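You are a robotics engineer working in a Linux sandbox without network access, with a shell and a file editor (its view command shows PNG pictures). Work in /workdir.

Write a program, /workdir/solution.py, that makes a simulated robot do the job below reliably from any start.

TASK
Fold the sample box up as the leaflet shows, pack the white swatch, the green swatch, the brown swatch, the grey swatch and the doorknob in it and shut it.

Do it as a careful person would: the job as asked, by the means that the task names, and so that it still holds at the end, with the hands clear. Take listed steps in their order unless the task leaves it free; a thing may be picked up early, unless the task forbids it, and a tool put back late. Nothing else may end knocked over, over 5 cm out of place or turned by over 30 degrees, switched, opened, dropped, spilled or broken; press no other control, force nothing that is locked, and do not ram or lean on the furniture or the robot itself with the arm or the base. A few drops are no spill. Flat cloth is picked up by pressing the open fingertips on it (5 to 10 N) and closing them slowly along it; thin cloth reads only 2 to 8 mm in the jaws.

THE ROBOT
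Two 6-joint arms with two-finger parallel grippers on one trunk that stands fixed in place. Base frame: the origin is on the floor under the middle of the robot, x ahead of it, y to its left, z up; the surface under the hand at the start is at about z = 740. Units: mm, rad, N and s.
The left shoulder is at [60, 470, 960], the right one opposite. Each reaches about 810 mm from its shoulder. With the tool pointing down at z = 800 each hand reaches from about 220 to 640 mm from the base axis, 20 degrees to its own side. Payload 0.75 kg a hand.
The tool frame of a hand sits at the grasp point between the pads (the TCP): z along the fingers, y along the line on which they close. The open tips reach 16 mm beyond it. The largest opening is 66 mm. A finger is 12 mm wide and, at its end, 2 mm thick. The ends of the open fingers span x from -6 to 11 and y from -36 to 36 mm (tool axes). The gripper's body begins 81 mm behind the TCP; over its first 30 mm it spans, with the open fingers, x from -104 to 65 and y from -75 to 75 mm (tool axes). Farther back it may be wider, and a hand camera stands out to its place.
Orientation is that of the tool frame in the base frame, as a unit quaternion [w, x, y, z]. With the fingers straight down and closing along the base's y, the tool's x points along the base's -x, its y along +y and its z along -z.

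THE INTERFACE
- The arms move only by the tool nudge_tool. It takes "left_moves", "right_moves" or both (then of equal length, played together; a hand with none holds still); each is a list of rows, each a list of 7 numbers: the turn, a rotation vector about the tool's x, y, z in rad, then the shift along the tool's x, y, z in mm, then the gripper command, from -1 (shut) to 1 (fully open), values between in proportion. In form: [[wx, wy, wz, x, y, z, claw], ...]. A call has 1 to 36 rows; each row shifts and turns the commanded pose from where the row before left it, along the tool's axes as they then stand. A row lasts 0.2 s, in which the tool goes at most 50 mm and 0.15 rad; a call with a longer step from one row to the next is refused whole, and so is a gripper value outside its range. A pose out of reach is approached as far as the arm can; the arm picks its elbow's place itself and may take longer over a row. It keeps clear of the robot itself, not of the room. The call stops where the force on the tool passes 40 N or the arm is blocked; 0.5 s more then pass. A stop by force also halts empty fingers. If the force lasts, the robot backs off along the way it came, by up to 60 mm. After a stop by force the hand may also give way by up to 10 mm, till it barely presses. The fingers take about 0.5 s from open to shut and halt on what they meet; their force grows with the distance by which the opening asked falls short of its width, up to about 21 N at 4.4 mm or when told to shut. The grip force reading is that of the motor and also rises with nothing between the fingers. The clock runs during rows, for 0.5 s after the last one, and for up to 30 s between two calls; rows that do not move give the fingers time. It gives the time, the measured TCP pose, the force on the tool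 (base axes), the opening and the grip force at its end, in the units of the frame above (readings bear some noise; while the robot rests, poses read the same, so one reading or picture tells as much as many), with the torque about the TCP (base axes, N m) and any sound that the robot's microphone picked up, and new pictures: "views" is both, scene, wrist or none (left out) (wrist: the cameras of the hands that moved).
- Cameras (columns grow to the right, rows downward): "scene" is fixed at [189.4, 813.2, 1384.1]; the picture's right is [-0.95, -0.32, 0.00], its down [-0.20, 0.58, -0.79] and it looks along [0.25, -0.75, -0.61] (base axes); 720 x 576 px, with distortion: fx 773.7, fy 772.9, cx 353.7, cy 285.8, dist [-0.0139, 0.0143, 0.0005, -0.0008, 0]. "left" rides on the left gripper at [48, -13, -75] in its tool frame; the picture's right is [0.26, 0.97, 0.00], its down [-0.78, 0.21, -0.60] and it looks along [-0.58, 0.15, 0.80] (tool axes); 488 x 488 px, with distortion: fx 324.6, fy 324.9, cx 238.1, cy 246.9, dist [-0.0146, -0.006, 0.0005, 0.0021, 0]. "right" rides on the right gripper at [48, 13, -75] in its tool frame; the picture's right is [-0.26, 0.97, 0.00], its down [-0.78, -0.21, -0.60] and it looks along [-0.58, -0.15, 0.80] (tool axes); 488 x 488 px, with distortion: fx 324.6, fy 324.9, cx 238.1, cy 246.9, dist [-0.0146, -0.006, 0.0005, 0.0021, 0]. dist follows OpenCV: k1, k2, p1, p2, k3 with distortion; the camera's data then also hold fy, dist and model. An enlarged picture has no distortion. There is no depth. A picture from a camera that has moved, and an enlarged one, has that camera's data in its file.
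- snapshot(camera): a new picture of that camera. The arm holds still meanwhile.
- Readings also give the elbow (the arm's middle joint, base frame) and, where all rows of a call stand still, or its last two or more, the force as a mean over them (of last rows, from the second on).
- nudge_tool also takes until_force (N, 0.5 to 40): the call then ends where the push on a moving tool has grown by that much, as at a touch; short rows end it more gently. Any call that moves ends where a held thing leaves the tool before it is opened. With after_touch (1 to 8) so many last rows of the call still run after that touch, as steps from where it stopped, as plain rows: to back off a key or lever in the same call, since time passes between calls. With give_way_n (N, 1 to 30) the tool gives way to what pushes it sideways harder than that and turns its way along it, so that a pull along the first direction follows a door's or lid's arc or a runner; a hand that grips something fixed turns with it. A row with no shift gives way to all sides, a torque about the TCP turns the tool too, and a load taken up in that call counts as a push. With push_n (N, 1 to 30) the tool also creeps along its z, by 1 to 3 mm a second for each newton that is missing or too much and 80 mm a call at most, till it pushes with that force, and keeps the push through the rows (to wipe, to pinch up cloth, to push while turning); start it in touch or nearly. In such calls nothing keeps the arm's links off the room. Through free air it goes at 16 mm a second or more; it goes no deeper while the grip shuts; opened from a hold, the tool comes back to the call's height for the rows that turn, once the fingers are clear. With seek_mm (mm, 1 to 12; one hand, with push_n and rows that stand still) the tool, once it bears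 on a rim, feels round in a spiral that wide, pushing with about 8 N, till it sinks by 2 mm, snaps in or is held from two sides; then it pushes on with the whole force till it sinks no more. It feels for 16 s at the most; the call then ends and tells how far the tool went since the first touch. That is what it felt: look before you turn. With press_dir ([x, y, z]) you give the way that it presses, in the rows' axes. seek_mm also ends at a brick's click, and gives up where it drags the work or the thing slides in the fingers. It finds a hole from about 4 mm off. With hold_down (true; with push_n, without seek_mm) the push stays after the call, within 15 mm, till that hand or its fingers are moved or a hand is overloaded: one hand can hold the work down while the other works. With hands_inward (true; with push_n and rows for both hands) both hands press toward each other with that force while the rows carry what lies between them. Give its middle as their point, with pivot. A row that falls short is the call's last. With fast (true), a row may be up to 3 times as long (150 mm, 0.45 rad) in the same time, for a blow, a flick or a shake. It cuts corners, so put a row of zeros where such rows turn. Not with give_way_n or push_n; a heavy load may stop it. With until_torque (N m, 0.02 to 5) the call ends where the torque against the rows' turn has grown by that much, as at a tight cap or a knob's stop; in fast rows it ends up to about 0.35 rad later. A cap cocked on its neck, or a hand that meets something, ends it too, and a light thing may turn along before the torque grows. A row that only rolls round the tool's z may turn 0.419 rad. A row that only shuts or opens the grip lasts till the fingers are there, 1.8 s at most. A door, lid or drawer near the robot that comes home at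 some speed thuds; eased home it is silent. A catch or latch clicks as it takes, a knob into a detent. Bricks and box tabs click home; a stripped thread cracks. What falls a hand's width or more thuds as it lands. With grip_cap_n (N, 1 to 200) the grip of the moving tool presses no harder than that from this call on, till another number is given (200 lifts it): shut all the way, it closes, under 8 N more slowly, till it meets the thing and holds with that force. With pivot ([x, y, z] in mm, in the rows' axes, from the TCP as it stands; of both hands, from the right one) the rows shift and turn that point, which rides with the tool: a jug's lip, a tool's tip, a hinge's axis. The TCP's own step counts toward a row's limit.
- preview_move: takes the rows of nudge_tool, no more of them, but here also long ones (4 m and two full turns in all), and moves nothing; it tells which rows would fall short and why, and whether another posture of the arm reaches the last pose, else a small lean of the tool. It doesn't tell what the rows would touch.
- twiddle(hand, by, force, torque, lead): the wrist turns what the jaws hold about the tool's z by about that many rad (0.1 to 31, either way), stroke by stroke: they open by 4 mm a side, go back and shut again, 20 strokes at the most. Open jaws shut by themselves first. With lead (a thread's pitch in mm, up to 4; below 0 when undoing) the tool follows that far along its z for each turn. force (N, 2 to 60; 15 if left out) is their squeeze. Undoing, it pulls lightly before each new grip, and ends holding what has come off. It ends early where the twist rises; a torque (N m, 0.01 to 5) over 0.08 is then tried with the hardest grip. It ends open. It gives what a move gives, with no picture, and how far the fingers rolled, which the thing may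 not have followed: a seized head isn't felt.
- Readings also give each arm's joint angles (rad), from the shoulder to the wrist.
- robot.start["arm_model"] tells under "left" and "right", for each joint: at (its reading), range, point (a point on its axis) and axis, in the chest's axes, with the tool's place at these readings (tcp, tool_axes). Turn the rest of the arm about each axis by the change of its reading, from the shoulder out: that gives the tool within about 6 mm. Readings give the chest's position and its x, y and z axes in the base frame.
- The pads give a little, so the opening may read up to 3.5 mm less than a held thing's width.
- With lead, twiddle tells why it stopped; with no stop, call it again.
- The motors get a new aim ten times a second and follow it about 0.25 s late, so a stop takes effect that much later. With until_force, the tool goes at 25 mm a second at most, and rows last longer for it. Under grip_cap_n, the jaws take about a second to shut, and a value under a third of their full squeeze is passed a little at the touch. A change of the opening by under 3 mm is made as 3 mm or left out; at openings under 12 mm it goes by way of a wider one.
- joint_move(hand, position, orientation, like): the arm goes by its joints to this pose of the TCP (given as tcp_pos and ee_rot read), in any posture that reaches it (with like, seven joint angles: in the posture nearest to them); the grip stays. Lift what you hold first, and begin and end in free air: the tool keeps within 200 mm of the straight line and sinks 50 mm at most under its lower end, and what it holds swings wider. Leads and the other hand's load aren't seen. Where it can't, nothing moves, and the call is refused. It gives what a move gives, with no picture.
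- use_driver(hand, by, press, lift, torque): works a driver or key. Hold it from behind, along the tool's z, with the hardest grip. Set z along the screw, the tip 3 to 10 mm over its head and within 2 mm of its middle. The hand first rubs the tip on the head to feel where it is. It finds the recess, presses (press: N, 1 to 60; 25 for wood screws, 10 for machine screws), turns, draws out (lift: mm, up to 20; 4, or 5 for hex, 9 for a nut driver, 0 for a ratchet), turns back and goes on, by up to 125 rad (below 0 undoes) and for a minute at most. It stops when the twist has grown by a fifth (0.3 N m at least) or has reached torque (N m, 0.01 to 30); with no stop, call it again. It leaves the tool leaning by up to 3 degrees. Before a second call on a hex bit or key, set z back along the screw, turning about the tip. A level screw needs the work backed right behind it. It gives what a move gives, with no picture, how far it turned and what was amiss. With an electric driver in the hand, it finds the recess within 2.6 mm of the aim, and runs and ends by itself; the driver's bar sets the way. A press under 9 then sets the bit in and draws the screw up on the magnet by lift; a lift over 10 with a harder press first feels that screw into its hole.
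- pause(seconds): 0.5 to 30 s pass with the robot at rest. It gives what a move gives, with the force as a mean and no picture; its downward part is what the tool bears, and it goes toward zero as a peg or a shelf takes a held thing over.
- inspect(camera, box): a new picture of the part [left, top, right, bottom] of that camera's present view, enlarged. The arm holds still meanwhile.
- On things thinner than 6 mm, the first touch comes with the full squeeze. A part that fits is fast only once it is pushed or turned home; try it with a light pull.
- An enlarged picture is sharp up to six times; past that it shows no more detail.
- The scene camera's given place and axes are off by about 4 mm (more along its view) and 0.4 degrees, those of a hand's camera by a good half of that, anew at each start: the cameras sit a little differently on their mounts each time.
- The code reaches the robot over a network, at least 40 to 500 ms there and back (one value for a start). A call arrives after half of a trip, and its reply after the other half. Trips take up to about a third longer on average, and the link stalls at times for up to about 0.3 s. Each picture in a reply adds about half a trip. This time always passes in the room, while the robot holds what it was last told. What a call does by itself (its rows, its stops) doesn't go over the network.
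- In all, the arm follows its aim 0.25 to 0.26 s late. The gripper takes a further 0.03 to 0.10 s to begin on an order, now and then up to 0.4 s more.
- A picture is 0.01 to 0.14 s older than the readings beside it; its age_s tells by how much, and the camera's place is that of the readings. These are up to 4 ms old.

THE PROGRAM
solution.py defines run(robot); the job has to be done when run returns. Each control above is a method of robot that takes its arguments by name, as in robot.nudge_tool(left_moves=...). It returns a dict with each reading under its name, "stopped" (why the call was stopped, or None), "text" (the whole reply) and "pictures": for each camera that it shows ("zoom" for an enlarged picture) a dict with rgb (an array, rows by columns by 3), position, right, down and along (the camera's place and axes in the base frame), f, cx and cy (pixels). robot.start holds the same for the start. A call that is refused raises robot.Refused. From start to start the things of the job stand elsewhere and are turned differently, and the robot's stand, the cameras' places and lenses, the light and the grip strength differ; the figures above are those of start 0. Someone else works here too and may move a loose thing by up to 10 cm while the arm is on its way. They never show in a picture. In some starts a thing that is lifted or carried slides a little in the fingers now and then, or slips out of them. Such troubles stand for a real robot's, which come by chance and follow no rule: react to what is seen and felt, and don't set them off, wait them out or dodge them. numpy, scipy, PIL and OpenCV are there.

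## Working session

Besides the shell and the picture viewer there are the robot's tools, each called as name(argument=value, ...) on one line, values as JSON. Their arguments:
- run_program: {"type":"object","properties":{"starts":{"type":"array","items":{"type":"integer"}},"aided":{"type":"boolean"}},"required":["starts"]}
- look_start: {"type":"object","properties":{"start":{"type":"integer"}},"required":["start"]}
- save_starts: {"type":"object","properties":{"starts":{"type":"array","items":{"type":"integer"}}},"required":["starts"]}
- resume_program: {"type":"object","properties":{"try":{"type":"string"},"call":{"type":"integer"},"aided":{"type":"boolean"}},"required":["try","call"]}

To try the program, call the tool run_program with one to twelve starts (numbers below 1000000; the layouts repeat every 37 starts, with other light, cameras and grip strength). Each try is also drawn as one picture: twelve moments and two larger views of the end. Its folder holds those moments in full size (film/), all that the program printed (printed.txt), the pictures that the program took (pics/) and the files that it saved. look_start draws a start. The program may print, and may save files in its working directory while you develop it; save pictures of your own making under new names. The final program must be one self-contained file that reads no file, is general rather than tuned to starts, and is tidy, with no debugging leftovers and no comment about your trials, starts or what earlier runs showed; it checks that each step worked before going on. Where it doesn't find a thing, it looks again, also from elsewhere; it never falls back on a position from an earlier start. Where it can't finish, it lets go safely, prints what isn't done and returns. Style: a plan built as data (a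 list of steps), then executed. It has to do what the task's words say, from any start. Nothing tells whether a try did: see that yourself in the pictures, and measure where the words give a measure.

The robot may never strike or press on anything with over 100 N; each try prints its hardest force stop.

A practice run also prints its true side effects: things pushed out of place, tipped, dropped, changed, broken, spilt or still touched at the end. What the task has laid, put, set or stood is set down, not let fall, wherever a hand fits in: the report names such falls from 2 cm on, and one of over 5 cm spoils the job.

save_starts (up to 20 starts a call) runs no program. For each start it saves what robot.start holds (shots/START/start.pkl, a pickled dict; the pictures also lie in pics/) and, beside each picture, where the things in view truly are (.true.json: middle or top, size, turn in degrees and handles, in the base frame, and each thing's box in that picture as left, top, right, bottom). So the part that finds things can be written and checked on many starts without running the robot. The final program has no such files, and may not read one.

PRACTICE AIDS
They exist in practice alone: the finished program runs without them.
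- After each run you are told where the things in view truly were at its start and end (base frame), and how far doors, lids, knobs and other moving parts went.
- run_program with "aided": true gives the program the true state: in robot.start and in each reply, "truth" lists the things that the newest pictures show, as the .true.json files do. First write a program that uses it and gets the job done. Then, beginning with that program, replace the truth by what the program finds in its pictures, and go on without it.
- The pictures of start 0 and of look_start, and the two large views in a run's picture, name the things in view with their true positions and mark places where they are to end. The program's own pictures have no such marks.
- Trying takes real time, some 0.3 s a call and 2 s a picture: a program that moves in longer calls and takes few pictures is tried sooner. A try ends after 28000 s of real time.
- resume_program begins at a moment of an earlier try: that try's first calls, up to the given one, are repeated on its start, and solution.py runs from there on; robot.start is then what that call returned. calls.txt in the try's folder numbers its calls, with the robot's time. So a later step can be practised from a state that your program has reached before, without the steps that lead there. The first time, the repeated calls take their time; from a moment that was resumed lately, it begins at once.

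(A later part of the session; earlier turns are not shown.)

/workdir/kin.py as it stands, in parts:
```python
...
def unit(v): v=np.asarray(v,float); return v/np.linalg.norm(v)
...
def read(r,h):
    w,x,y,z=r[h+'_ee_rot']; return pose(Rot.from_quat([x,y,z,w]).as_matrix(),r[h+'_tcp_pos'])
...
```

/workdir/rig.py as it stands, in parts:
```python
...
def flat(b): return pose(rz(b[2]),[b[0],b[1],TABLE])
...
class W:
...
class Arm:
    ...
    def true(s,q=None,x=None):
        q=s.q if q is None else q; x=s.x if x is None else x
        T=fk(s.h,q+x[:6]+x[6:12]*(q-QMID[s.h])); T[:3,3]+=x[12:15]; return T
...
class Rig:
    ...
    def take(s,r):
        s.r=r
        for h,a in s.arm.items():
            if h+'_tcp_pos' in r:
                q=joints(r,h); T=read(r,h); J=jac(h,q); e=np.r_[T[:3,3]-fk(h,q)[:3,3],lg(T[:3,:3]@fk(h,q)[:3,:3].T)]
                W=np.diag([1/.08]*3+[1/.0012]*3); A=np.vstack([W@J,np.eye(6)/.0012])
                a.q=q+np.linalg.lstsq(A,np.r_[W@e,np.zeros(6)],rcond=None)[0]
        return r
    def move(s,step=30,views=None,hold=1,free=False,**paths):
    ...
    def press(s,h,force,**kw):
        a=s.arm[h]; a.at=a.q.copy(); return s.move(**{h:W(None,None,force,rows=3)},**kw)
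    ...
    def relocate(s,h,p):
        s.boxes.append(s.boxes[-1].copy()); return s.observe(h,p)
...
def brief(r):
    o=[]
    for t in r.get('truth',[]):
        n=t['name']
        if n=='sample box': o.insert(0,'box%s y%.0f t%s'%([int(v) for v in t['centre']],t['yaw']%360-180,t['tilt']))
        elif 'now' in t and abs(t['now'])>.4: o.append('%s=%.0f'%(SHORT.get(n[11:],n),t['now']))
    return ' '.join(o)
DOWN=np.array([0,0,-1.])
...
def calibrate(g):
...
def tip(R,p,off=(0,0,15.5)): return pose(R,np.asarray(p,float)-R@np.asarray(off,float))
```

```bash
cd /workdir && cat rig.py && cat solution.py && cat mont.py
```

```text
from vis import *
from scipy.optimize import least_squares
D=np.pi/180
QMID={h:np.array([-.9*SIGN[h][0]*-1*-1,.4,1.6,0,1.1,0]) for h in SIGN}
QMID={'left':np.array([-.9,.4,1.6,0,1.1,0]),'right':np.array([.9,.4,1.6,0,1.1,0])}
SIG=np.r_[np.array([2,1.2,1.2,4,2,4])*D,[.004]*6,[1.]*3,[.2*D]*3,[1.3]*3]
LOCAL=np.array([.09,.09,.14,.18,.16,.2])*D
def small(x): return pose(rv(x[:3]),x[3:6])
def delta(T): return np.r_[lg(T[:3,:3]),T[:3,3]]
def flat(b): return pose(rz(b[2]),[b[0],b[1],TABLE])
def servo(h,q):
    T,p,a=chain(h,q); u=unit(p[2]-p[1]); f=unit(p[3]-p[2]); n=np.cross(a[1],u); fx=np.cross(a[4],f); z,x=T[:3,2],T[:3,0]
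    t=lambda v,j:v[0]*a[j][1]-v[1]*a[j][0]
    sag=np.array([0,t(-1.155*u-.294*n-.413*f-.076*fx-.2*z-.037*x,1),t(-.255*f+.216*fx-.071*z+.196*x,2),t(-.424*z+.06*x,3),t(-.084*z-.039*x,4),t(-.257*x,5)])
    return sag*D,np.array([0,1.188*(t(.5*u+.3*f,1)-.6),0,0,0,0])*D
KP=np.array([110,280,300,80,80,20.])*1000
class W:
    def __init__(s,T,grip=None,force=(0,0,0),step=None,rows=1): s.T,s.grip,s.force,s.step,s.rows=T,grip,np.array(force,float),step,rows
class Arm:
    def __init__(s,h,r):
        s.h=h; s.x=np.zeros(21); s.grip=1.; s.play=np.array([.29,.79,.46,.14,.11,.31])*D; s.bias=np.zeros(6)
        s.P=np.diag(np.r_[[3.]*3,[.4*D]*3,np.array([.05,.08,.06,.04,.03,.06])*D,LOCAL]**2)
        s.q=joints(r,h); s.cmd=fk(h,s.q+servo(h,s.q)[0]); s.want=s.q.copy(); s.at=s.q.copy(); s.force=np.zeros(3); s.lead=np.zeros(6); s.sent=s.q.copy(); s.mount=inv(read(r,h))@campose(r['pictures'][h])
    def learn(s,before,free):
        keep=np.exp(-np.linalg.norm(s.q-before)/.7); F=np.r_[np.ones(12),[keep]*6]
        s.bias*=keep; s.P=s.P*np.outer(F,F)+np.diag(np.r_[np.array([.3]*3+[.04*D]*3)**2*(1-keep),np.zeros(6),LOCAL**2*(1-keep**2)])
        ok=(np.abs(s.lead)>.99)&((s.q-before)*s.lead>.25*D)
        if not free or not ok.any(): return
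        c=np.array([380,0,850.]); sag,extra=servo(s.h,s.q); X=np.block([[np.eye(3),-np.cross(np.eye(3),s.cmd[:3,3]-c).T*-1],[np.zeros((3,3)),np.eye(3)]])
        X[:3,3:]=np.cross(np.eye(3),s.cmd[:3,3]-c).T
        H=np.c_[-np.linalg.pinv(jac(s.h,s.q)*np.r_[1,1,1,200,200,200][:,None],1e-2)@(X*np.r_[1,1,1,200,200,200][:,None]),np.diag(s.lead),np.eye(6)][ok]
        e=(s.sent-s.q-sag-(s.play+extra)*s.lead-s.bias)[ok]
        K=s.P@H.T@np.linalg.inv(H@s.P@H.T+np.eye(ok.sum())*(.08*D)**2); d=K@e; s.P=s.P-K@H@s.P
        s.cmd=pose(rv(d[3:6]),c+d[:3]-rv(d[3:6])@c)@s.cmd; s.play=s.play+d[6:12]; s.bias=s.bias+d[12:]
    def true(s,q=None,x=None):
        q=s.q if q is None else q; x=s.x if x is None else x
        T=fk(s.h,q+x[:6]+x[6:12]*(q-QMID[s.h])); T[:3,3]+=x[12:15]; return T
    def cam(s,q=None,x=None):
        return s.true(q,x)@s.mount@small((s.x if x is None else x)[15:])
    def motor(s,T,near):
        q=ik(s.h,pose(T[:3,:3],T[:3,3]-s.x[12:15]),near+s.x[:6])
        if q is None: raise ValueError(f'{s.h} out of reach {T[:3,3].round()}')
        q=(q-s.x[:6]+s.x[6:12]*QMID[s.h])/(1+s.x[6:12])
        if (q<QMIN+.01).any() or (q>QMAX-.01).any(): raise ValueError(f'{s.h} joint limit {(q/D).round()}')
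        return q
    def aimed(s): return s.true(s.want)
    def goal(s): return s.true(s.at)
    def row(s,q,g,force):
        s.at=q; s.force=force; J=jac(s.h,q); q=q+(J[:3].T@force+J[3:].T@np.cross(fk(s.h,q)[:3,2]*15.5,force))/KP
        s.lead=np.clip(s.lead+(q-s.want)/(.04*D),-1,1); s.want=q; s.grip=g; sag,extra=servo(s.h,q)
        s.sent=q+sag+(s.play+extra)*s.lead+s.bias
        T=fk(s.h,s.sent); d=delta(inv(s.cmd)@T); s.cmd=T
        return [*map(float,d),float(g)]
class Rig:
    def __init__(s,robot):
        s.robot=robot; s.r=robot.start; s.arm={h:Arm(h,s.r) for h in SIGN}; s.obs=[]; s.boxes=[]; s.fixed=[]
    def take(s,r):
        s.r=r
        for h,a in s.arm.items():
            if h+'_tcp_pos' in r:
                q=joints(r,h); T=read(r,h); J=jac(h,q); e=np.r_[T[:3,3]-fk(h,q)[:3,3],lg(T[:3,:3]@fk(h,q)[:3,:3].T)]
                W=np.diag([1/.08]*3+[1/.0012]*3); A=np.vstack([W@J,np.eye(6)/.0012])
                a.q=q+np.linalg.lstsq(A,np.r_[W@e,np.zeros(6)],rcond=None)[0]
        return r
    def move(s,step=30,views=None,hold=1,free=False,**paths):
        paths={h:[w if isinstance(w,W) else W(w) for w in (p if isinstance(p,list) else [p])] for h,p in paths.items()}
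        seq={h:[] for h in paths}; last={h:W(s.arm[h].goal(),s.arm[h].grip,s.arm[h].force) for h in paths}
        for k in range(max(map(len,paths.values()))):
            nxt={}; n=1
            for h,p in paths.items():
                w=p[min(k,len(p)-1)]; nxt[h]=W(last[h].T if w.T is None else w.T,last[h].grip if w.grip is None else w.grip,w.force); st=w.step or step
                d=delta(inv(last[h].T)@nxt[h].T); n=max(n,w.rows,int(np.ceil(max(np.linalg.norm(d[3:])/st,np.linalg.norm(d[:3])/min(.115,st*.01)))))
            for h in paths:
                A,B=last[h],nxt[h]
                seq[h]+=[W(lerp(A.T,B.T,t),A.grip+(B.grip-A.grip)*t,A.force+(B.force-A.force)*t) for t in np.arange(1,n+1)/n]
            last=nxt
        rows={}
        for h in paths:
            a=s.arm[h]; rows[h]=[]; q=a.at
            for w in seq[h]+seq[h][-1:]*hold: q=a.motor(w.T,q); rows[h].append((q,w.grip,w.force))
        n=len(rows[h]); before={h:s.arm[h].q.copy() for h in paths}
        for h in paths:
            a=s.arm[h]; e=a.want-a.q; a.lead=np.clip(a.lead+np.where(np.abs(e)>.1*D,e,0)/(.04*D),-1,1)
        for i in range(0,n,36):
            kw={h+'_moves':[s.arm[h].row(*x) for x in rows[h][i:i+36]] for h in paths}
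            if views and i+36>=n: kw['views']=views
            r=s.take(s.robot.nudge_tool(**kw))
            if r['stopped']:
                print('STOP',r['stopped'][:110])
                for h in paths: a=s.arm[h]; a.cmd=fk(h,a.q); a.want=a.q.copy(); a.at=a.q.copy(); a.lead[:]=0; a.force=np.zeros(3)
                return r
        for h in paths: s.arm[h].learn(before[h],free)
        return r
    def press(s,h,force,**kw):
        a=s.arm[h]; a.at=a.q.copy(); return s.move(**{h:W(None,None,force,rows=3)},**kw)
    def observe(s,h,p,k=-1,wide=False):
        a=s.arm[h]; f=fit_cam(p,a.cam(),flat(s.boxes[k]))
        if f is None or f['rms']>.5 or f['n']<40: print('bad view',h,f and (f['n'],f['rms'])); return None
        cov=np.linalg.inv(f['H']/.6**2+np.diag([1/.05**2]*3+[1/15.**2]*3))+np.diag([(.05*D)**2]*3+[.3**2]*3)
        s.obs.append((h,a.q.copy(),k%len(s.boxes),inv(flat(s.boxes[k]))@f['C'],np.linalg.cholesky(np.linalg.inv(cov)).T))
        s.solve(); return f
    def relocate(s,h,p):
        s.boxes.append(s.boxes[-1].copy()); return s.observe(h,p)
    def solve(s):
        def res(x):
            X={'left':x[:21],'right':x[21:42]}; B=x[42:].reshape(-1,3)
            return np.concatenate([W@delta(inv(flat(B[k])@Z)@s.arm[h].cam(q,X[h])) for h,q,k,Z,W in s.obs]+[x[:21]/SIG,x[21:42]/SIG]+[(B[k]-b)/sg for k,(b,sg) in enumerate(s.fixed)])
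        r=least_squares(res,np.r_[s.arm['left'].x,s.arm['right'].x,np.ravel(s.boxes)],method='lm',x_scale=np.r_[SIG,SIG,[1,1,.01]*len(s.boxes)],xtol=1e-4,ftol=1e-4)
        s.arm['left'].x=r.x[:21]; s.arm['right'].x=r.x[21:42]; s.boxes=list(r.x[42:].reshape(-1,3)); s.cost=2*r.cost
def truth_box(tr):
    T={t['name']:t for t in tr}; b=T['sample box']; a=(b['yaw']%360-180)*D
    if 'sample box inner wall' in T and 'sample box lid' in T and abs(T['sample box back wall']['now'])<2 and abs(T['sample box front wall']['now'])<2:
        d=np.array(T['sample box inner wall']['centre'])-np.array(T['sample box lid']['centre']); a=np.arctan2(d[1],d[0])-np.pi/2
    return np.array([*b['centre'][:2],a])
SHORT={'right side':'nS','left side':'fS','right front ear':'nFE','left front ear':'fFE','right back ear':'nBE','left back ear':'fBE','front wall':'F','wall top':'T','inner wall':'I','back wall':'B','lid':'L','right lid wing':'nW','left lid wing':'fW','lid flap':'LF'}
def brief(r):
    o=[]
    for t in r.get('truth',[]):
        n=t['name']
        if n=='sample box': o.insert(0,'box%s y%.0f t%s'%([int(v) for v in t['centre']],t['yaw']%360-180,t['tilt']))
        elif 'now' in t and abs(t['now'])>.4: o.append('%s=%.0f'%(SHORT.get(n[11:],n),t['now']))
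    return ' '.join(o)
DOWN=np.array([0,0,-1.])
def home(h): return pose(aim(DOWN,[-1,0,0]),[300,330 if h=='left' else -330,980])
def calibrate(g):
    b=truth_box(g.robot.start['truth']); g.boxes=[b]; g.fixed=[(b,np.array([.5,.5,.2*D]))]; B=flat(b)
    g.move(left=home('left'),right=home('right'),step=36,free=True)
    for h,sg,v0 in (('left',1,60),('right',-1,-170)):
        for p,look in [((-90,sg*130,230),(0,0,0)),((-120,sg*10,180),(0,0,0)),((0,sg*130,170),(-20,sg*10,0)),((-70,sg*80,130),(-50,sg*20,0))]:
            p=tf(B,np.add(p,[0,v0,0])); look=tf(B,np.add(look,[0,v0,0])); rad=unit((p-SHOULDER[h])*[1,1,0])
            T=pose(aim(DOWN+.2*rad,p-look),p)
            r=g.move(step=36,views='wrist',free=True,**{h:T}); g.observe(h,r['pictures'][h])
        g.move(step=36,free=True,**{h:home(h)})
    for h,a in g.arm.items(): print(h,(a.x[:6]/D).round(1),a.x[18:].round(1),(a.play/D).round(2))
    print('cost',round(g.cost,1))
def tip(R,p,off=(0,0,15.5)): return pose(R,np.asarray(p,float)-R@np.asarray(off,float))
import sys; sys.path.insert(0,'/workdir')
from rig import *
import pickle
np.set_printoptions(precision=1,suppress=True,linewidth=200)
def run(robot):
    g=Rig(robot); calibrate(g); B=flat(g.boxes[0]); L,R=g.arm['left'],g.arm['right']
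    FT=np.array([0,0,15.5])
    def P(z,x,p,off=FT): return B@tip(aim(z,x),p,off)
    def rep(n,off,r=None):
        r=r or g.r
        print(n,'L',tf(inv(B)@L.true(),off),np.round(r['left_ft_force']),'R',tf(inv(B)@R.true(),FT),brief(r))
    hz=unit((tf(B,[0,-60,0])-SHOULDER['right'])*[1,1,0])@B[:3,:3]*.5+DOWN; hx=-hz*[1,1,0]
    g.move(right=[P(hz,hx,[0,-60,80]),P(hz,hx,[0,-60,25])],free=True); g.move(right=P(hz,hx,[0,-60,15]),step=5,free=True); rep('h',FT)
    g.move(right=P(hz,hx,[0,-60,8]),step=3); rep('hold',FT)
    g.press('right',[0,0,-15]); rep('hold',FT); print(g.r['right_ft_force'])
    z=[0,-.6,-1]; x=[-1,0,0]; o=np.array([0,33.5,15.5])
    r=g.move(left=[P(z,x,[0,220,80],o)],free=True,views='wrist'); g.relocate('left',r['pictures']['left']); print(g.boxes[-1]-g.boxes[0]); B=flat(g.boxes[-1])
    g.move(left=P(z,x,[0,210,20],o),free=True); rep('above',o)
    g.move(left=P(z,x,[0,207,8],o),step=4,free=True); rep('above',o)
    g.move(left=P(z,x,[0,205,-2],o),step=4,hold=2,views='both'); rep('down',o)
    z0=tf(inv(B)@L.true(),o)[2]
    for p in [(0,202,-.5),(0,199,-.5),(0,197,-.5),(0,196.5,2),(0,196,5),(0,195.5,9),(0,195,14),(0,190,20),(0,175,26),(0,150,30),(0,120,30),(0,100,30),(0,120,35),(0,220,35)]:
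        g.move(left=P(z,x,np.add(p,[0,0,z0]),o),step=2,hold=1,views='wrist'); rep(p,o)
    rep('pause',o,g.take(robot.nudge_tool(left_moves=[[0,0,0,0,0,0,1]]*30,views='both')))
import cv2,numpy as np,glob,sys
# usage: mont.py run cols width names...
run=sys.argv[1]
if run=='last': run=sorted(glob.glob('runs/*'))[-1]
elif not run.startswith('runs'): run=sorted(glob.glob(f'runs/{run}*'))[-1]
cols=int(sys.argv[2]); W=int(sys.argv[3]); fs=[]
for n in sys.argv[4:]: fs+=sorted(glob.glob(f'{run}/pics/{n}.png') or glob.glob(f'{run}/film/{n}.png') or glob.glob(f'{run}/{n}.png'))
ims=[]
for f in fs:
    m=cv2.imread(f); k=W/m.shape[1]; m=cv2.resize(m,None,fx=k,fy=k,interpolation=cv2.INTER_AREA if k<1 else cv2.INTER_CUBIC)
    m=(255*(m/255.)**.8).astype('u1'); cv2.putText(m,f.split('/')[-1][:-4],(3,14),0,.5,(0,255,255),1); ims.append(m)
H=max(m.shape[0] for m in ims); ims=[np.pad(m,((0,H-m.shape[0]),(0,W-m.shape[1]),(0,0))) for m in ims]
while len(ims)%cols: ims.append(ims[0]*0)
cv2.imwrite('/tmp/a.png',np.vstack([np.hstack(ims[i:i+cols]) for i in range(0,len(ims),cols)]))
```

View /workdir/start0/pics/000_scene.png

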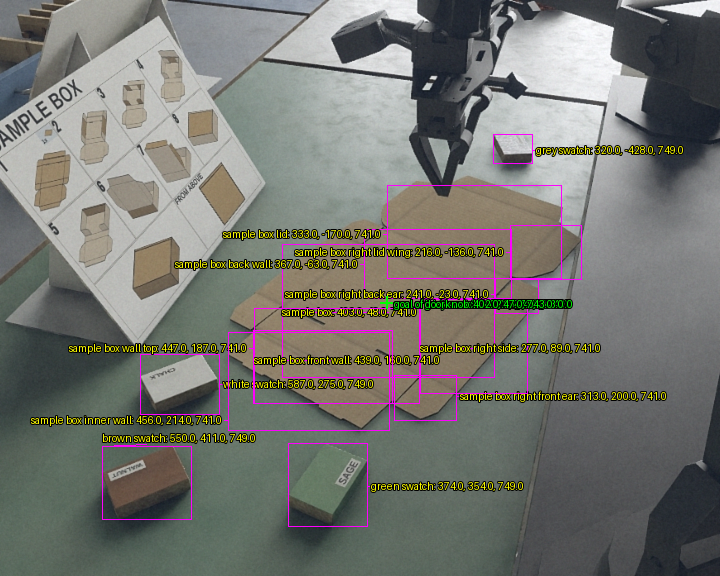

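```bash
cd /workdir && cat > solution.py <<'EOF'
import sys; sys.path.insert(0,'/workdir')
from rig import *
np.set_printoptions(precision=1,suppress=True,linewidth=200)
def run(robot):
    g=Rig(robot); calibrate(g); B=flat(g.boxes[0]); L,R=g.arm['left'],g.arm['right']
    FT=np.array([0,0,15.5])
    def P(z,x,p,off=FT): return B@tip(aim(z,x),p,off)
    def rep(n,off,r=None):
        r=r or g.r
        print(n,'L',tf(inv(B)@L.true(),off),np.round(r['left_ft_force']),brief(r))
    hz=unit((tf(B,[0,-60,0])-SHOULDER['right'])*[1,1,0])@B[:3,:3]*.5+DOWN; hx=-hz*[1,1,0]
    g.move(right=[P(hz,hx,[-50,-70,80]),P(hz,hx,[-50,-70,25])],free=True,grip=None) if 0 else g.move(right=[W(P(hz,hx,[-50,-70,80]),-1),P(hz,hx,[-50,-70,20])],free=True)
    g.move(right=P(hz,hx,[-50,-70,3]),step=4); print(tf(inv(B)@R.true(),FT))
    g.press('right',[0,0,-15]); print(tf(inv(B)@R.true(),FT),g.r['right_ft_force'])
    z=[.2,0,-1]; x=[0,1,0]; Rm=aim(z,x); o=np.array([0,33*-np.sign(Rm[0,1]),15.5]); v=60
    r=g.move(left=[P(z,x,[-165,v,80],o)],free=True,views='wrist')
    g.move(left=P(z,x,[-165,v,12],o),free=True); rep('above',o)
    g.move(left=P(z,x,[-164,v,-2],o),step=4,hold=2,views='both'); rep('down',o)
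    z0=tf(inv(B)@L.true(),o)[2]
    for p in [(-156,v,-1),(-150,v,-1),(-146,v,-1)]:
        g.move(left=P(z,x,np.add(p,[0,0,z0]),o),step=2,hold=1,views='wrist'); rep(p,o)
    for a in [5,10,20,30,45,60,75]:
        p=(-106.5-42*np.cos(a*D),v,48*np.sin(a*D)+z0)
        g.move(left=P(z,x,p,o),step=3,hold=1,views='wrist'); rep(a,o)
    g.move(left=P(z,x,(-175,v,50),o),step=8,hold=1,views='both'); rep('rel',o)
    rep('pause',o,g.take(robot.nudge_tool(left_moves=[[0,0,0,0,0,0,1]]*30,views='both')))
EOF
```

```text
(no output)
```

run_program(starts=[0], aided=true)

```text
start 0: the program ran to its end; ended at 76 s after 29 calls; force stops 0; side effects: sample box is still touched; picture: runs/011_start0/film.png
truly, at the start (base frame, mm): sample box middle [403.0, 48.0, 741.0], turned 162.0 degrees; white swatch middle [587.0, 275.0, 749.0], turned 50.0 degrees; sample box inside top [402.0, 47.0, 743.0], turned 162.0 degrees; green swatch middle [374.0, 354.0, 749.0], turned -99.0 degrees; brown swatch middle [550.0, 411.0, 749.0], turned 48.0 degrees; grey swatch middle [320.0, -428.0, 749.0], turned -66.0 degrees; doorknob middle [465.0, -490.0, 751.0], turned -36.0 degrees; sample box back wall middle [367.0, -63.0, 741.0], turned to -0.0 degrees (shut 90.0, open 0.0); sample box right front ear middle [313.0, 200.0, 741.0], turned to -0.0 degrees (shut 90.0, open 0.0); sample box lid middle [333.0, -170.0, 741.0], turned to 0.0 degrees (shut 90.0, open 0.0); sample box right side middle [277.0, 89.0, 741.0], turned to 0.0 degrees (shut 90.0, open 0.0); sample box right back ear middle [241.0, -23.0, 741.0], turned to 0.0 degrees (shut 90.0, open 0.0); sample box right lid wing middle [216.0, -136.0, 741.0], turned to 0.0 degrees (shut 90.0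, open 0.0); sample box front wall middle [439.0, 160.0, 741.0], turned to -0.0 degrees (shut 90.0, open 0.0); sample box wall top middle [447.0, 187.0, 741.0], turned to -0.0 degrees (shut 90.0, open 0.0); sample box inner wall middle [456.0, 214.0, 741.0], turned to -0.0 degrees (shut 90.0, open 0.0)
truly, at the end (base frame, mm): sample box middle [405.0, 51.0, 741.0], turned 162.0 degrees; white swatch middle [587.0, 275.0, 749.0], turned 50.0 degrees; sample box inside top [405.0, 49.0, 743.0], turned 162.0 degrees; green swatch middle [374.0, 354.0, 749.0], turned -99.0 degrees; brown swatch middle [550.0, 411.0, 749.0], turned 48.0 degrees; grey swatch middle [320.0, -428.0, 749.0], turned -66.0 degrees; doorknob middle [465.0, -490.0, 751.0], turned -36.0 degrees; sample box back wall middle [369.0, -61.0, 741.0], turned to 0.0 degrees (shut 90.0, open 0.0); sample box right back ear middle [243.0, -19.0, 742.0], turned to 0.0 degrees (shut 90.0, open 0.0); sample box right side middle [280.0, 92.0, 742.0], turned to 0.4 degrees (shut 90.0, open 0.0); sample box right front ear middle [317.0, 204.0, 742.0], turned to -0.0 degrees (shut 90.0, open 0.0); sample box lid middle [333.0, -167.0, 742.0], turned to -0.0 degrees (shut 90.0, open 0.0); sample box right lid wing middle [216.0, -132.0, 742.0], turned to 0.0 degrees (shut 90.0, open 0.0); sample box front wall middle [442.0, 162.0, 742.0], turned to 0.0 degrees (shut 90.0, open 0.0); sample box left back ear middle [494.0, -102.0, 742.0], turned to 0.0 degrees (shut 90.0, open 0.0); sample box wall top middle [451.0, 189.0, 742.0], turned to -0.0 degrees (shut 90.0, open 0.0)
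truly, parts that move: sample box back wall turns from 90 (shut) to 0 (open) degrees: -0 at the start, -0 to -0 on the way, 0 at the end; sample box right front ear turns from 90 (shut) to 0 (open) degrees: -0 at the start, -0 to -0 on the way, -0 at the end; sample box lid turns from 90 (shut) to 0 (open) degrees: 0 at the start, 0 to 0 on the way, -0 at the end; sample box right side turns from 90 (shut) to 0 (open) degrees: 0 at the start, 0 to 6 on the way, 0.4 at the end; sample box right back ear turns from 90 (shut) to 0 (open) degrees: 0 at the start, 0 to 0 on the way, 0 at the end; sample box right lid wing turns from 90 (shut) to 0 (open) degrees: 0 at the start, 0 to 0 on the way, 0 at the end; sample box front wall turns from 90 (shut) to 0 (open) degrees: -0 at the start, -0 to -0 on the way, 0 at the end; sample box wall top turns from 90 (shut) to 0 (open) degrees: -0 at the start, -0 to -0 on the way, -0 at the end
left [-0.1  0.1  0.5  0.2 -1.2 -0.9] [1.9 1.3 2.2] [0.3 0.8 0.5 0.1 0.1 0.3]
right [-0.2 -0.8  1.   1.9 -2.1  1.4] [-0.1  1.8  1.2] [0.3 0.8 0.5 0.1 0.1 0.3]
cost 42.2
[-49.6 -65.8   9.3]
[-49.1 -65.4   9.3] [-0.3, -2.6, 17.0]
above L [-165.1   60.2   12.3] [ 1. -1.  3.] box[405, 51, 741] y-18 t0
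down L [-161.1   59.4   -1.1] [-5.  6.  6.] box[405, 51, 741] y-18 t0
(-156, 60, -1) L [-158.9   58.7   -0.9] [-8.  9.  8.] box[405, 51, 741] y-18 t0
(-150, 60, -1) L [-155.6   57.4   -1. ] [-11.  10.   9.] box[405, 51, 741] y-18 t0
(-146, 60, -1) L [-155.5   57.4   -1.1] [-15.  12.  12.] box[405, 51, 741] y-18 t0
5 L [-155.7   57.7    0.8] [ 2. -6. -7.] box[405, 51, 741] y-18 t0 nS=2
10 L [-154.5   57.8    4.2] [-5.  1. -8.] box[405, 51, 741] y-18 t0 nS=6
20 L [-143.9   59.4   17.4] [ 0. -0. -6.] box[405, 50, 741] y-18 t0
30 L [-141.6   58.3   24.4] [-1. -1. -5.] box[405, 50, 741] y-18 t0
45 L [-134.5   59.3   35.1] [-2.  0. -5.] box[405, 50, 741] y-18 t0
60 L [-124.7   58.7   44. ] [ 2. -4. -5.] box[405, 50, 741] y-18 t0
75 L [-116.6   60.4   46. ] [-6.  6.  1.] box[405, 51, 741] y-18 t0
rel L [-174.5   59.8   50.8] [ 5. -7. -4.] box[405, 51, 741] y-18 t0
pause L [-175.4   60.3   51.3] [ 4. -4. -3.] box[405, 51, 741] y-18 t0
```

```bash
cd /workdir && ls runs/011_start0/pics | grep png | tr '\n' ' '; python3 mont.py last 3 488 020_left 021_left 023_left 024_left 025_left 020_scene
```

```text
000_left.png 000_right.png 000_scene.png 002_left.png 004_left.png 005_left.png 007_left.png 010_right.png 011_right.png 012_right.png 014_right.png 021_left.png 024_left.png 024_scene.png 025_left.png 026_left.png 027_left.png 029_left.png 030_left.png 031_left.png 032_left.png 034_left.png 035_left.png 036_left.png 038_left.png 038_scene.png 039_left.png 039_scene.png 
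```

```bash
cd /workdir && python3 mont.py last 3 488 024_scene 024_left 027_left 029_left 030_left 031_left; cat runs/011_start0/calls.txt | cut -c1-150 | tail -22
```

```text
8 25.3 s nudge_tool
9 30.4 s nudge_tool
10 32.9 s nudge_tool
11 35.8 s nudge_tool
12 39.4 s nudge_tool
13 41.3 s nudge_tool
14 42.8 s nudge_tool
15 47.0 s nudge_tool
16 48.6 s nudge_tool
17 50.4 s nudge_tool
18 52.5 s nudge_tool
19 54.2 s nudge_tool
20 55.7 s nudge_tool
21 57.0 s nudge_tool
22 58.4 s nudge_tool
23 59.9 s nudge_tool
24 61.5 s nudge_tool
25 63.2 s nudge_tool
26 65.0 s nudge_tool
27 66.7 s nudge_tool
28 69.2 s nudge_tool
29 76.0 s nudge_tool
```

View /tmp/a.png

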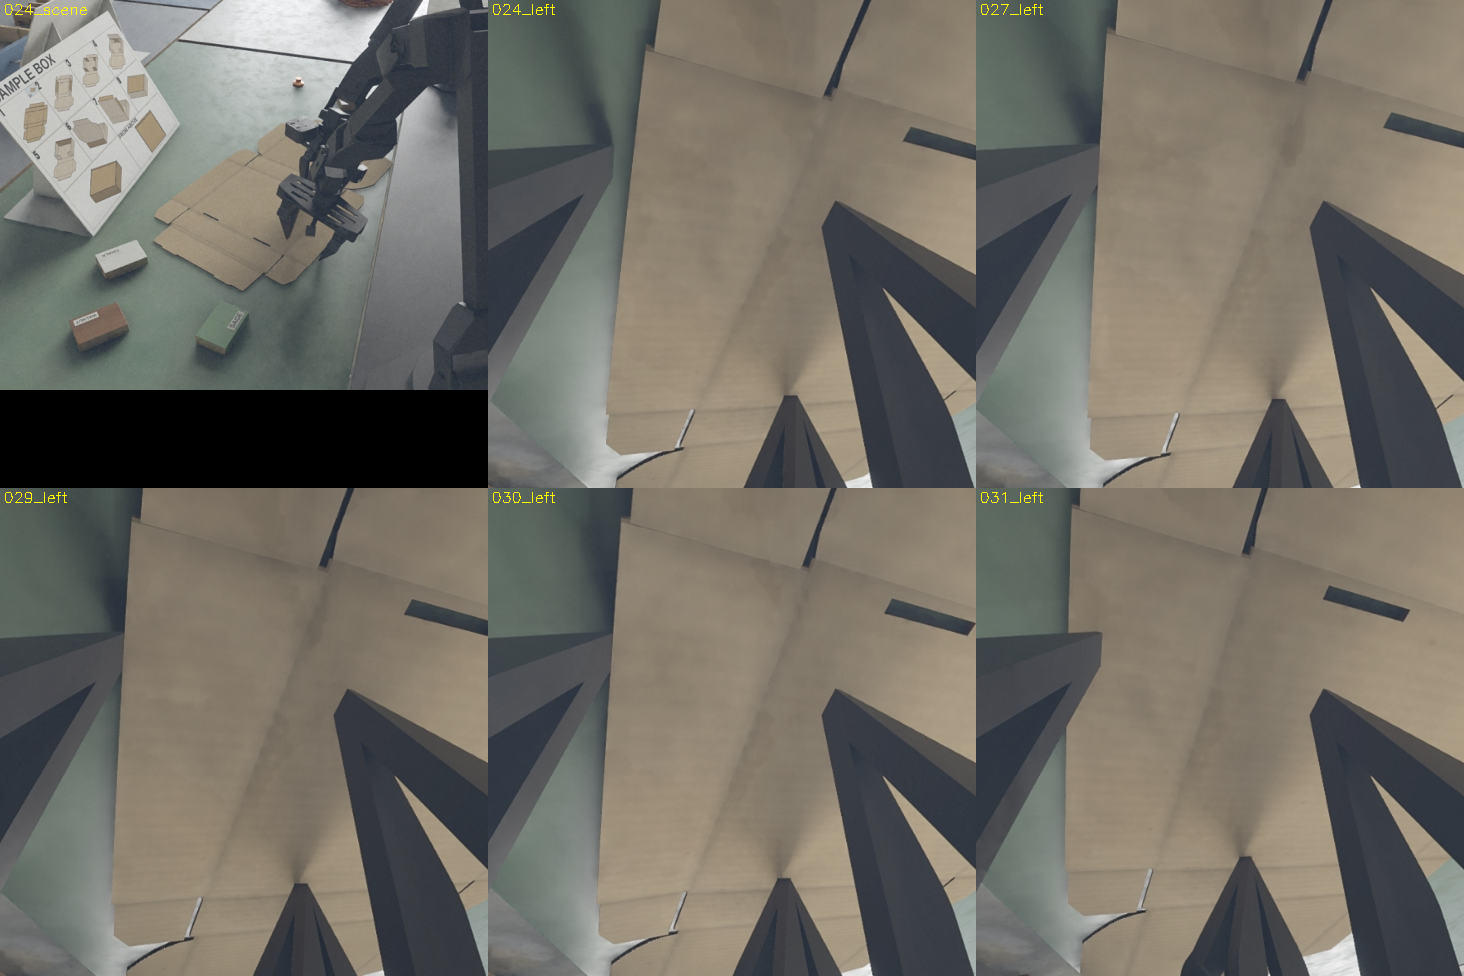

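```bash
cd /workdir && cat > solution.py <<'EOF'
import sys; sys.path.insert(0,'/workdir')
from rig import *
np.set_printoptions(precision=1,suppress=True,linewidth=200)
def run(robot):
    g=Rig(robot); calibrate(g); B=flat(g.boxes[0]); L,R=g.arm['left'],g.arm['right']
    FT=np.array([0,0,15.5])
    def P(z,x,p,off=FT): return B@tip(aim(z,x),p,off)
    def F(*f): return B[:3,:3]@np.array(f,float)
    def rep(n,off,r=None):
        r=r or g.r
        print(n,'L',tf(inv(B)@L.true(),off),np.round(np.array(r['left_ft_force'])@B[:3,:3]),brief(r))
    hz=unit((tf(B,[0,-60,0])-SHOULDER['right'])*[1,1,0])@B[:3,:3]*.5+DOWN; hx=-hz*[1,1,0]
    g.move(right=[W(P(hz,hx,[-70,-50,80]),-1),P(hz,hx,[-70,-50,20])],free=True)
    g.move(right=P(hz,hx,[-70,-50,8]),step=4); print(tf(inv(B)@R.true(),FT))
    g.press('right',[0,0,-25]); print(tf(inv(B)@R.true(),FT),g.r['right_ft_force'])
    z=[.2,0,-1]; x=[0,1,0]; Rm=aim(z,x); o=np.array([0,33*-np.sign(Rm[0,1]),15.5]); v=60
    r=g.move(left=[P(z,x,[-165,v,80],o)],free=True,views='wrist')
    g.move(left=P(z,x,[-165,v,12],o),free=True); rep('above',o)
    g.move(left=P(z,x,[-164,v,-2],o),step=4,hold=2,views='wrist'); rep('down',o)
    z0=tf(inv(B)@L.true(),o)[2]
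    g.move(left=W(P(z,x,[-157.5,v,z0],o),None,F(12,0,-2),rows=4),step=2,hold=1,views='wrist'); rep('edge',o)
    u0=tf(inv(B)@L.true(),o)[0]
    for a in [5,10,15,20,30,45,60,75,90]:
        c,s=np.cos(a*D),np.sin(a*D)
        p=(u0+51*(1-c),v,51*s+z0)
        g.move(left=W(P(z,x,p,o),None,F(12*c+2*s,0,-12*s+2*c)),step=3,hold=1,views='wrist'); rep(a,o)
    g.move(left=P(z,x,(-110,v,58),o),step=8,hold=1,views='both'); rep('rel',o)
    g.move(left=P(z,x,(-165,v,58),o),step=8,hold=1,views='both'); rep('rel',o)
    rep('pause',o,g.take(robot.nudge_tool(left_moves=[[0,0,0,0,0,0,1]]*30,views='both')))
EOF
```

```text
(no output)
```

run_program(starts=[0], aided=true)

```text
start 0: the program ran to its end; ended at 78 s after 30 calls; force stops 0; side effects: sample box is still touched; picture: runs/012_start0/film.png
truly, at the start (base frame, mm): sample box middle [403.0, 48.0, 741.0], turned 162.0 degrees; white swatch middle [587.0, 275.0, 749.0], turned 50.0 degrees; sample box inside top [402.0, 47.0, 743.0], turned 162.0 degrees; green swatch middle [374.0, 354.0, 749.0], turned -99.0 degrees; brown swatch middle [550.0, 411.0, 749.0], turned 48.0 degrees; grey swatch middle [320.0, -428.0, 749.0], turned -66.0 degrees; doorknob middle [465.0, -490.0, 751.0], turned -36.0 degrees; sample box back wall middle [367.0, -63.0, 741.0], turned to -0.0 degrees (shut 90.0, open 0.0); sample box right front ear middle [313.0, 200.0, 741.0], turned to -0.0 degrees (shut 90.0, open 0.0); sample box lid middle [333.0, -170.0, 741.0], turned to 0.0 degrees (shut 90.0, open 0.0); sample box right side middle [277.0, 89.0, 741.0], turned to 0.0 degrees (shut 90.0, open 0.0); sample box right back ear middle [241.0, -23.0, 741.0], turned to 0.0 degrees (shut 90.0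, open 0.0); sample box right lid wing middle [216.0, -136.0, 741.0], turned to 0.0 degrees (shut 90.0, open 0.0); sample box front wall middle [439.0, 160.0, 741.0], turned to -0.0 degrees (shut 90.0, open 0.0); sample box wall top middle [447.0, 187.0, 741.0], turned to -0.0 degrees (shut 90.0, open 0.0); sample box inner wall middle [456.0, 214.0, 741.0], turned to -0.0 degrees (shut 90.0, open 0.0)
truly, at the end (base frame, mm): sample box middle [405.0, 43.0, 741.0], turned 160.0 degrees; white swatch middle [587.0, 275.0, 749.0], turned 50.0 degrees; sample box inside top [405.0, 42.0, 743.0], turned 160.0 degrees; green swatch middle [374.0, 354.0, 749.0], turned -99.0 degrees; brown swatch middle [550.0, 411.0, 749.0], turned 48.0 degrees; grey swatch middle [320.0, -428.0, 749.0], turned -66.0 degrees; doorknob middle [465.0, -490.0, 751.0], turned -36.0 degrees; sample box right side middle [281.0, 88.0, 742.0], turned to 0.3 degrees (shut 90.0, open 0.0); sample box right back ear middle [242.0, -22.0, 742.0], turned to 0.1 degrees (shut 90.0, open 0.0); sample box back wall middle [366.0, -67.0, 741.0], turned to 0.0 degrees (shut 90.0, open 0.0); sample box right front ear middle [321.0, 198.0, 742.0], turned to 0.0 degrees (shut 90.0, open 0.0); sample box front wall middle [445.0, 154.0, 742.0], turned to 0.0 degrees (shut 90.0, open 0.0); sample box right lid wing middle [212.0, -135.0, 741.0], turned to 0.0 degrees (shut 90.0, open 0.0); sample box wall top middle [455.0, 181.0, 742.0], turned to -0.0 degrees (shut 90.0, open 0.0); sample box lid middle [328.0, -173.0, 742.0], turned to -0.0 degrees (shut 90.0, open 0.0); sample box inner wall middle [464.0, 207.0, 742.0], turned to -0.0 degrees (shut 90.0, open 0.0)
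truly, parts that move: sample box back wall turns from 90 (shut) to 0 (open) degrees: -0 at the start, -0 to -0 on the way, 0 at the end; sample box right front ear turns from 90 (shut) to 0 (open) degrees: -0 at the start, -0 to -0 on the way, 0 at the end; sample box lid turns from 90 (shut) to 0 (open) degrees: 0 at the start, 0 to 0 on the way, -0 at the end; sample box right side turns from 90 (shut) to 0 (open) degrees: 0 at the start, 0 to 0.3 on the way, 0.3 at the end; sample box right back ear turns from 90 (shut) to 0 (open) degrees: 0 at the start, 0 to 0.1 on the way, 0.1 at the end; sample box right lid wing turns from 90 (shut) to 0 (open) degrees: 0 at the start, 0 to 0 on the way, 0 at the end; sample box front wall turns from 90 (shut) to 0 (open) degrees: -0 at the start, -0 to -0 on the way, 0 at the end; sample box wall top turns from 90 (shut) to 0 (open) degrees: -0 at the start, -0 to -0 on the way, -0 at the end
left [-0.1  0.   0.4  0.2 -1.1 -0.7] [2.1 1.3 2.5] [0.3 0.8 0.5 0.1 0.1 0.3]
right [-0.1 -0.9  1.   1.8 -2.1  1.6] [-0.1  1.9  1.2] [0.3 0.8 0.5 0.1 0.1 0.3]
cost 43.5
[-69.9 -49.3   9.6]
[-69.3 -49.    9.7] [-1.6, -1.0, 21.5]
above L [-166.1   59.6   11.7] [ 1. -1.  4.] box[403, 48, 741] y-18 t0
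down L [-162.5   60.2   -0.7] [-5.  4.  7.] box[403, 48, 741] y-18 t0
edge L [-153.    60.9    0. ] [-12.   4.   4.] box[404, 45, 741] y-19 t0
5 L [-134.9   61.5   11.5] [-1.  1. -5.] box[405, 44, 741] y-20 t0
10 L [-135.    61.6   14.4] [-1. -0. -6.] box[405, 44, 741] y-20 t0
15 L [-134.4   62.4   18. ] [-0. -1. -6.] box[405, 44, 741] y-20 t0
20 L [-134.3   62.6   21.5] [-1. -0. -5.] box[405, 44, 741] y-20 t0
30 L [-132.3   63.4   28.4] [-0. -0. -5.] box[405, 44, 741] y-20 t0
45 L [-128.    64.4   36.2] [-1.  0. -5.] box[405, 44, 741] y-20 t0
60 L [-121.9   66.1   39.3] [-6.  4.  1.] box[405, 44, 741] y-20 t0
75 L [-117.1   67.8   42.3] [-13.   9.   4.] box[405, 44, 741] y-20 t0
90 L [-110.8   68.5   43.5] [-21.  14.   9.] box[405, 43, 741] y-20 t0
rel L [-114.4   62.3   56.8] [ 3. -2. -4.] box[405, 43, 741] y-20 t0
rel L [-164.    60.5   59. ] [ 7. -5. -3.] box[405, 43, 741] y-20 t0
pause L [-164.8   60.6   59.3] [ 5. -4. -3.] box[405, 43, 741] y-20 t0
```

```bash
cd /workdir && python3 - <<'EOF'
import re
s=open('rig.py').read()
s=s.replace("def move(s,step=30,views=None,hold=1,free=False,**paths):","def move(s,step=30,views=None,hold=1,free=False,opt={},**paths):")
s=s.replace("r=s.take(s.robot.nudge_tool(**kw))","r=s.take(s.robot.nudge_tool(**kw,**opt))")
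open('rig.py','w').write(s)
EOF
cat > solution.py <<'EOF'
import sys; sys.path.insert(0,'/workdir')
from rig import *
np.set_printoptions(precision=1,suppress=True,linewidth=200)
def run(robot):
    g=Rig(robot); calibrate(g); L,R=g.arm['left'],g.arm['right']
    for cap,fz,v in [(5,14,20),(9,20,20),(14,25,20)]:
        B=flat(g.boxes[-1]); ui=-98.
        def P(a,w,z=3):
            Rm=aim([-np.sin(a),0,-np.cos(a)],[0,1,0]); return B@tip(Rm,[ui,v,z],[0,w/2*np.sign(Rm[0,1]),15.5])
        def rep(n):
            r=g.r; T=inv(B)@L.true(); w=r['left_width']; k=np.sign(T[0,1])
            print(n,'in',tf(T,[0,k*w/2,15.5]),'out',tf(T,[0,-k*w/2,15.5]),'w',w,r['left_finger_force'],np.round(np.array(r['left_ft_force'])@B[:3,:3]),brief(r))
        r=g.move(left=W(P(0,66,110),1),free=True,views='wrist',opt=dict(grip_cap_n=cap)); g.relocate('left',r['pictures']['left']); B=flat(g.boxes[-1])
        a0=-2.6*D
        g.move(left=P(a0,66,15),free=True); g.move(left=P(a0,66,1),step=4); rep('down')
        g.press('left',[0,0,-fz]); rep('press')
        f=[0,0,-fz]
        g.move(left=W(P(a0,60,2.5),-1,f,rows=2),hold=5,views='wrist'); rep('shut')
        for th in [5,10,20,35,50]:
            c,s=np.cos(th*D),np.sin(th*D); E=np.array([-106.5-51*c-1.5*s,1.5+51*s-1.5*c])-[ui,3]
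            g.move(left=W(P(np.arctan2(E[1],-E[0]),np.linalg.norm(E),2.5),-1,f),step=4,views='wrist'); rep(th)
            if 'nS' not in brief(g.r): break
        g.move(left=W(None,1),hold=3,views='wrist'); rep('open')
        g.move(left=[P(20*D,66,50),P(0,66,100)],views='wrist'); rep('up')
        if 'nS' in brief(g.r) and th>20: break
    g.take(robot.nudge_tool(left_moves=[[0,0,0,0,0,0,1]]*30,views='both')); rep('pause')
EOF
```

```text
(no output)
```

run_program(starts=[0], aided=true)

```text
start 0: the program ran to its end; ended at 68 s after 24 calls; force stops 0; side effects: none; picture: runs/013_start0/film.png
truly, at the start (base frame, mm): sample box middle [403.0, 48.0, 741.0], turned 162.0 degrees; white swatch middle [587.0, 275.0, 749.0], turned 50.0 degrees; sample box inside top [402.0, 47.0, 743.0], turned 162.0 degrees; green swatch middle [374.0, 354.0, 749.0], turned -99.0 degrees; brown swatch middle [550.0, 411.0, 749.0], turned 48.0 degrees; grey swatch middle [320.0, -428.0, 749.0], turned -66.0 degrees; doorknob middle [465.0, -490.0, 751.0], turned -36.0 degrees; sample box back wall middle [367.0, -63.0, 741.0], turned to -0.0 degrees (shut 90.0, open 0.0); sample box right front ear middle [313.0, 200.0, 741.0], turned to -0.0 degrees (shut 90.0, open 0.0); sample box lid middle [333.0, -170.0, 741.0], turned to 0.0 degrees (shut 90.0, open 0.0); sample box right side middle [277.0, 89.0, 741.0], turned to 0.0 degrees (shut 90.0, open 0.0); sample box right back ear middle [241.0, -23.0, 741.0], turned to 0.0 degrees (shut 90.0, open 0.0); sample box right lid wing middle [216.0, -136.0, 741.0], turned to 0.0 degrees (shut 90.0, open 0.0); sample box front wall middle [439.0, 160.0, 741.0], turned to -0.0 degrees (shut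 90.0, open 0.0); sample box wall top middle [447.0, 187.0, 741.0], turned to -0.0 degrees (shut 90.0, open 0.0); sample box inner wall middle [456.0, 214.0, 741.0], turned to -0.0 degrees (shut 90.0, open 0.0)
truly, at the end (base frame, mm): sample box middle [409.0, 41.0, 742.0], turned 162.0 degrees; white swatch middle [587.0, 275.0, 749.0], turned 50.0 degrees; sample box inside top [408.0, 39.0, 743.0], turned 162.0 degrees; green swatch middle [374.0, 354.0, 749.0], turned -99.0 degrees; brown swatch middle [550.0, 411.0, 749.0], turned 48.0 degrees; grey swatch middle [320.0, -428.0, 749.0], turned -66.0 degrees; doorknob middle [465.0, -490.0, 751.0], turned -36.0 degrees; sample box right side middle [283.0, 82.0, 743.0], turned to 3.8 degrees (shut 90.0, open 0.0); sample box right front ear middle [320.0, 194.0, 743.0], turned to 0.0 degrees (shut 90.0, open 0.0); sample box right back ear middle [247.0, -29.0, 743.0], turned to 0.0 degrees (shut 90.0, open 0.0); sample box front wall middle [445.0, 152.0, 742.0], turned to 0.0 degrees (shut 90.0, open 0.0); sample box wall top middle [454.0, 180.0, 742.0], turned to -0.0 degrees (shut 90.0, open 0.0); sample box back wall middle [372.0, -71.0, 742.0], turned to -0.0 degrees (shut 90.0, open 0.0); sample box inner wall middle [463.0, 207.0, 742.0], turned to -0.0 degrees (shut 90.0, open 0.0); sample box lid flap middle [304.0, -279.0, 741.0], turned to 0.0 degrees (shut 90.0, open 0.0); sample box right lid wing middle [220.0, -142.0, 742.0], turned to 0.0 degrees (shut 90.0, open 0.0)
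truly, parts that move: sample box back wall turns from 90 (shut) to 0 (open) degrees: -0 at the start, -0 to -0 on the way, -0 at the end; sample box right front ear turns from 90 (shut) to 0 (open) degrees: -0 at the start, -0 to -0 on the way, 0 at the end; sample box lid turns from 90 (shut) to 0 (open) degrees: 0 at the start, 0 to 0 on the way, 0 at the end; sample box right side turns from 90 (shut) to 0 (open) degrees: 0 at the start, 0 to 19.3 on the way, 3.8 at the end; sample box right back ear turns from 90 (shut) to 0 (open) degrees: 0 at the start, 0 to 0 on the way, 0 at the end; sample box right lid wing turns from 90 (shut) to 0 (open) degrees: 0 at the start, 0 to 0 on the way, 0 at the end; sample box front wall turns from 90 (shut) to 0 (open) degrees: -0 at the start, -0 to -0 on the way, 0 at the end; sample box wall top turns from 90 (shut) to 0 (open) degrees: -0 at the start, -0 to -0 on the way, -0 at the end
left [-0.1  0.1  0.5  0.2 -1.3 -0.9] [1.9 1.3 2.3] [0.3 0.8 0.5 0.1 0.1 0.3]
right [-0.2 -0.9  1.   1.9 -2.   1.5] [-0.   1.7  1.3] [0.3 0.8 0.5 0.1 0.1 0.3]
cost 38.5
down in [-96.9  21.6   1.5] out [-162.8   21.3   -1.6] w 66.0 0.0 [-2.  1.  5.] box[403, 48, 741] y-18 t0
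press in [-97.4  22.2   1.3] out [-162.7   21.4   -1.7] w 65.3 0.0 [-1. -1. 18.] box[403, 48, 741] y-18 t0
shut in [-99.1  22.3   1.2] out [-158.    22.    -0.9] w 58.9 3.5 [-9.  5. 18.] box[402, 48, 741] y-18 t0 nS=1
5 in [-99.   22.4   0.9] out [-157.7   22.     2.5] w 58.7 6.5 [-8.  5. 16.] box[402, 48, 741] y-18 t0 nS=5
10 in [-98.9  22.5   1.1] out [-157.    22.     7.2] w 58.4 5.8 [-10.   6.  16.] box[402, 48, 741] y-18 t0 nS=10
20 in [-98.9  22.6   1. ] out [-155.1   22.2   15.6] w 58.0 4.8 [-10.   7.  17.] box[402, 48, 741] y-18 t0 nS=19
35 in [-104.3   23.1    1.3] out [-133.2   22.8   16. ] w 32.4 0.0 [ 2. -1.  7.] box[399, 50, 741] y-17 t0 nS=4
50 in [-120.2   24.8    5.5] out [-120.2   24.8    5.5] w 0.0 3.1 [-11.   6.   3.] box[396, 53, 742] y-17 t0 nS=4
open in [-93.9  18.6   1.6] out [-144.1   18.5   44.4] w 66.0 0.1 [ 5. -3. -4.] box[409, 41, 742] y-18 t0 nS=4
up in [-99.1  20.5 100.9] out [-165.1   20.9  100.8] w 66.0 0.0 [ 8. -5. -2.] box[409, 41, 742] y-18 t0 nS=4
pause in [-99.7  20.6 101.3] out [-165.7   21.   101.1] w 66.0 0.0 [ 6. -5. -2.] box[409, 41, 742] y-18 t0 nS=4
```

```bash
cd /workdir && sed -i 's/for cap,fz,v in \[(5,14,20),(9,20,20),(14,25,20)\]/for cap,fz,v in [(10,20,20)]/; s/for th in \[5,10,20,35,50\]/for th in [10,20,25,30,35,45,55,65]/' solution.py && sed -i "s/            if 'nS' not in brief(g.r): break/            if g.r['left_width']<45: break/" solution.py
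```

```text
(no output)
```

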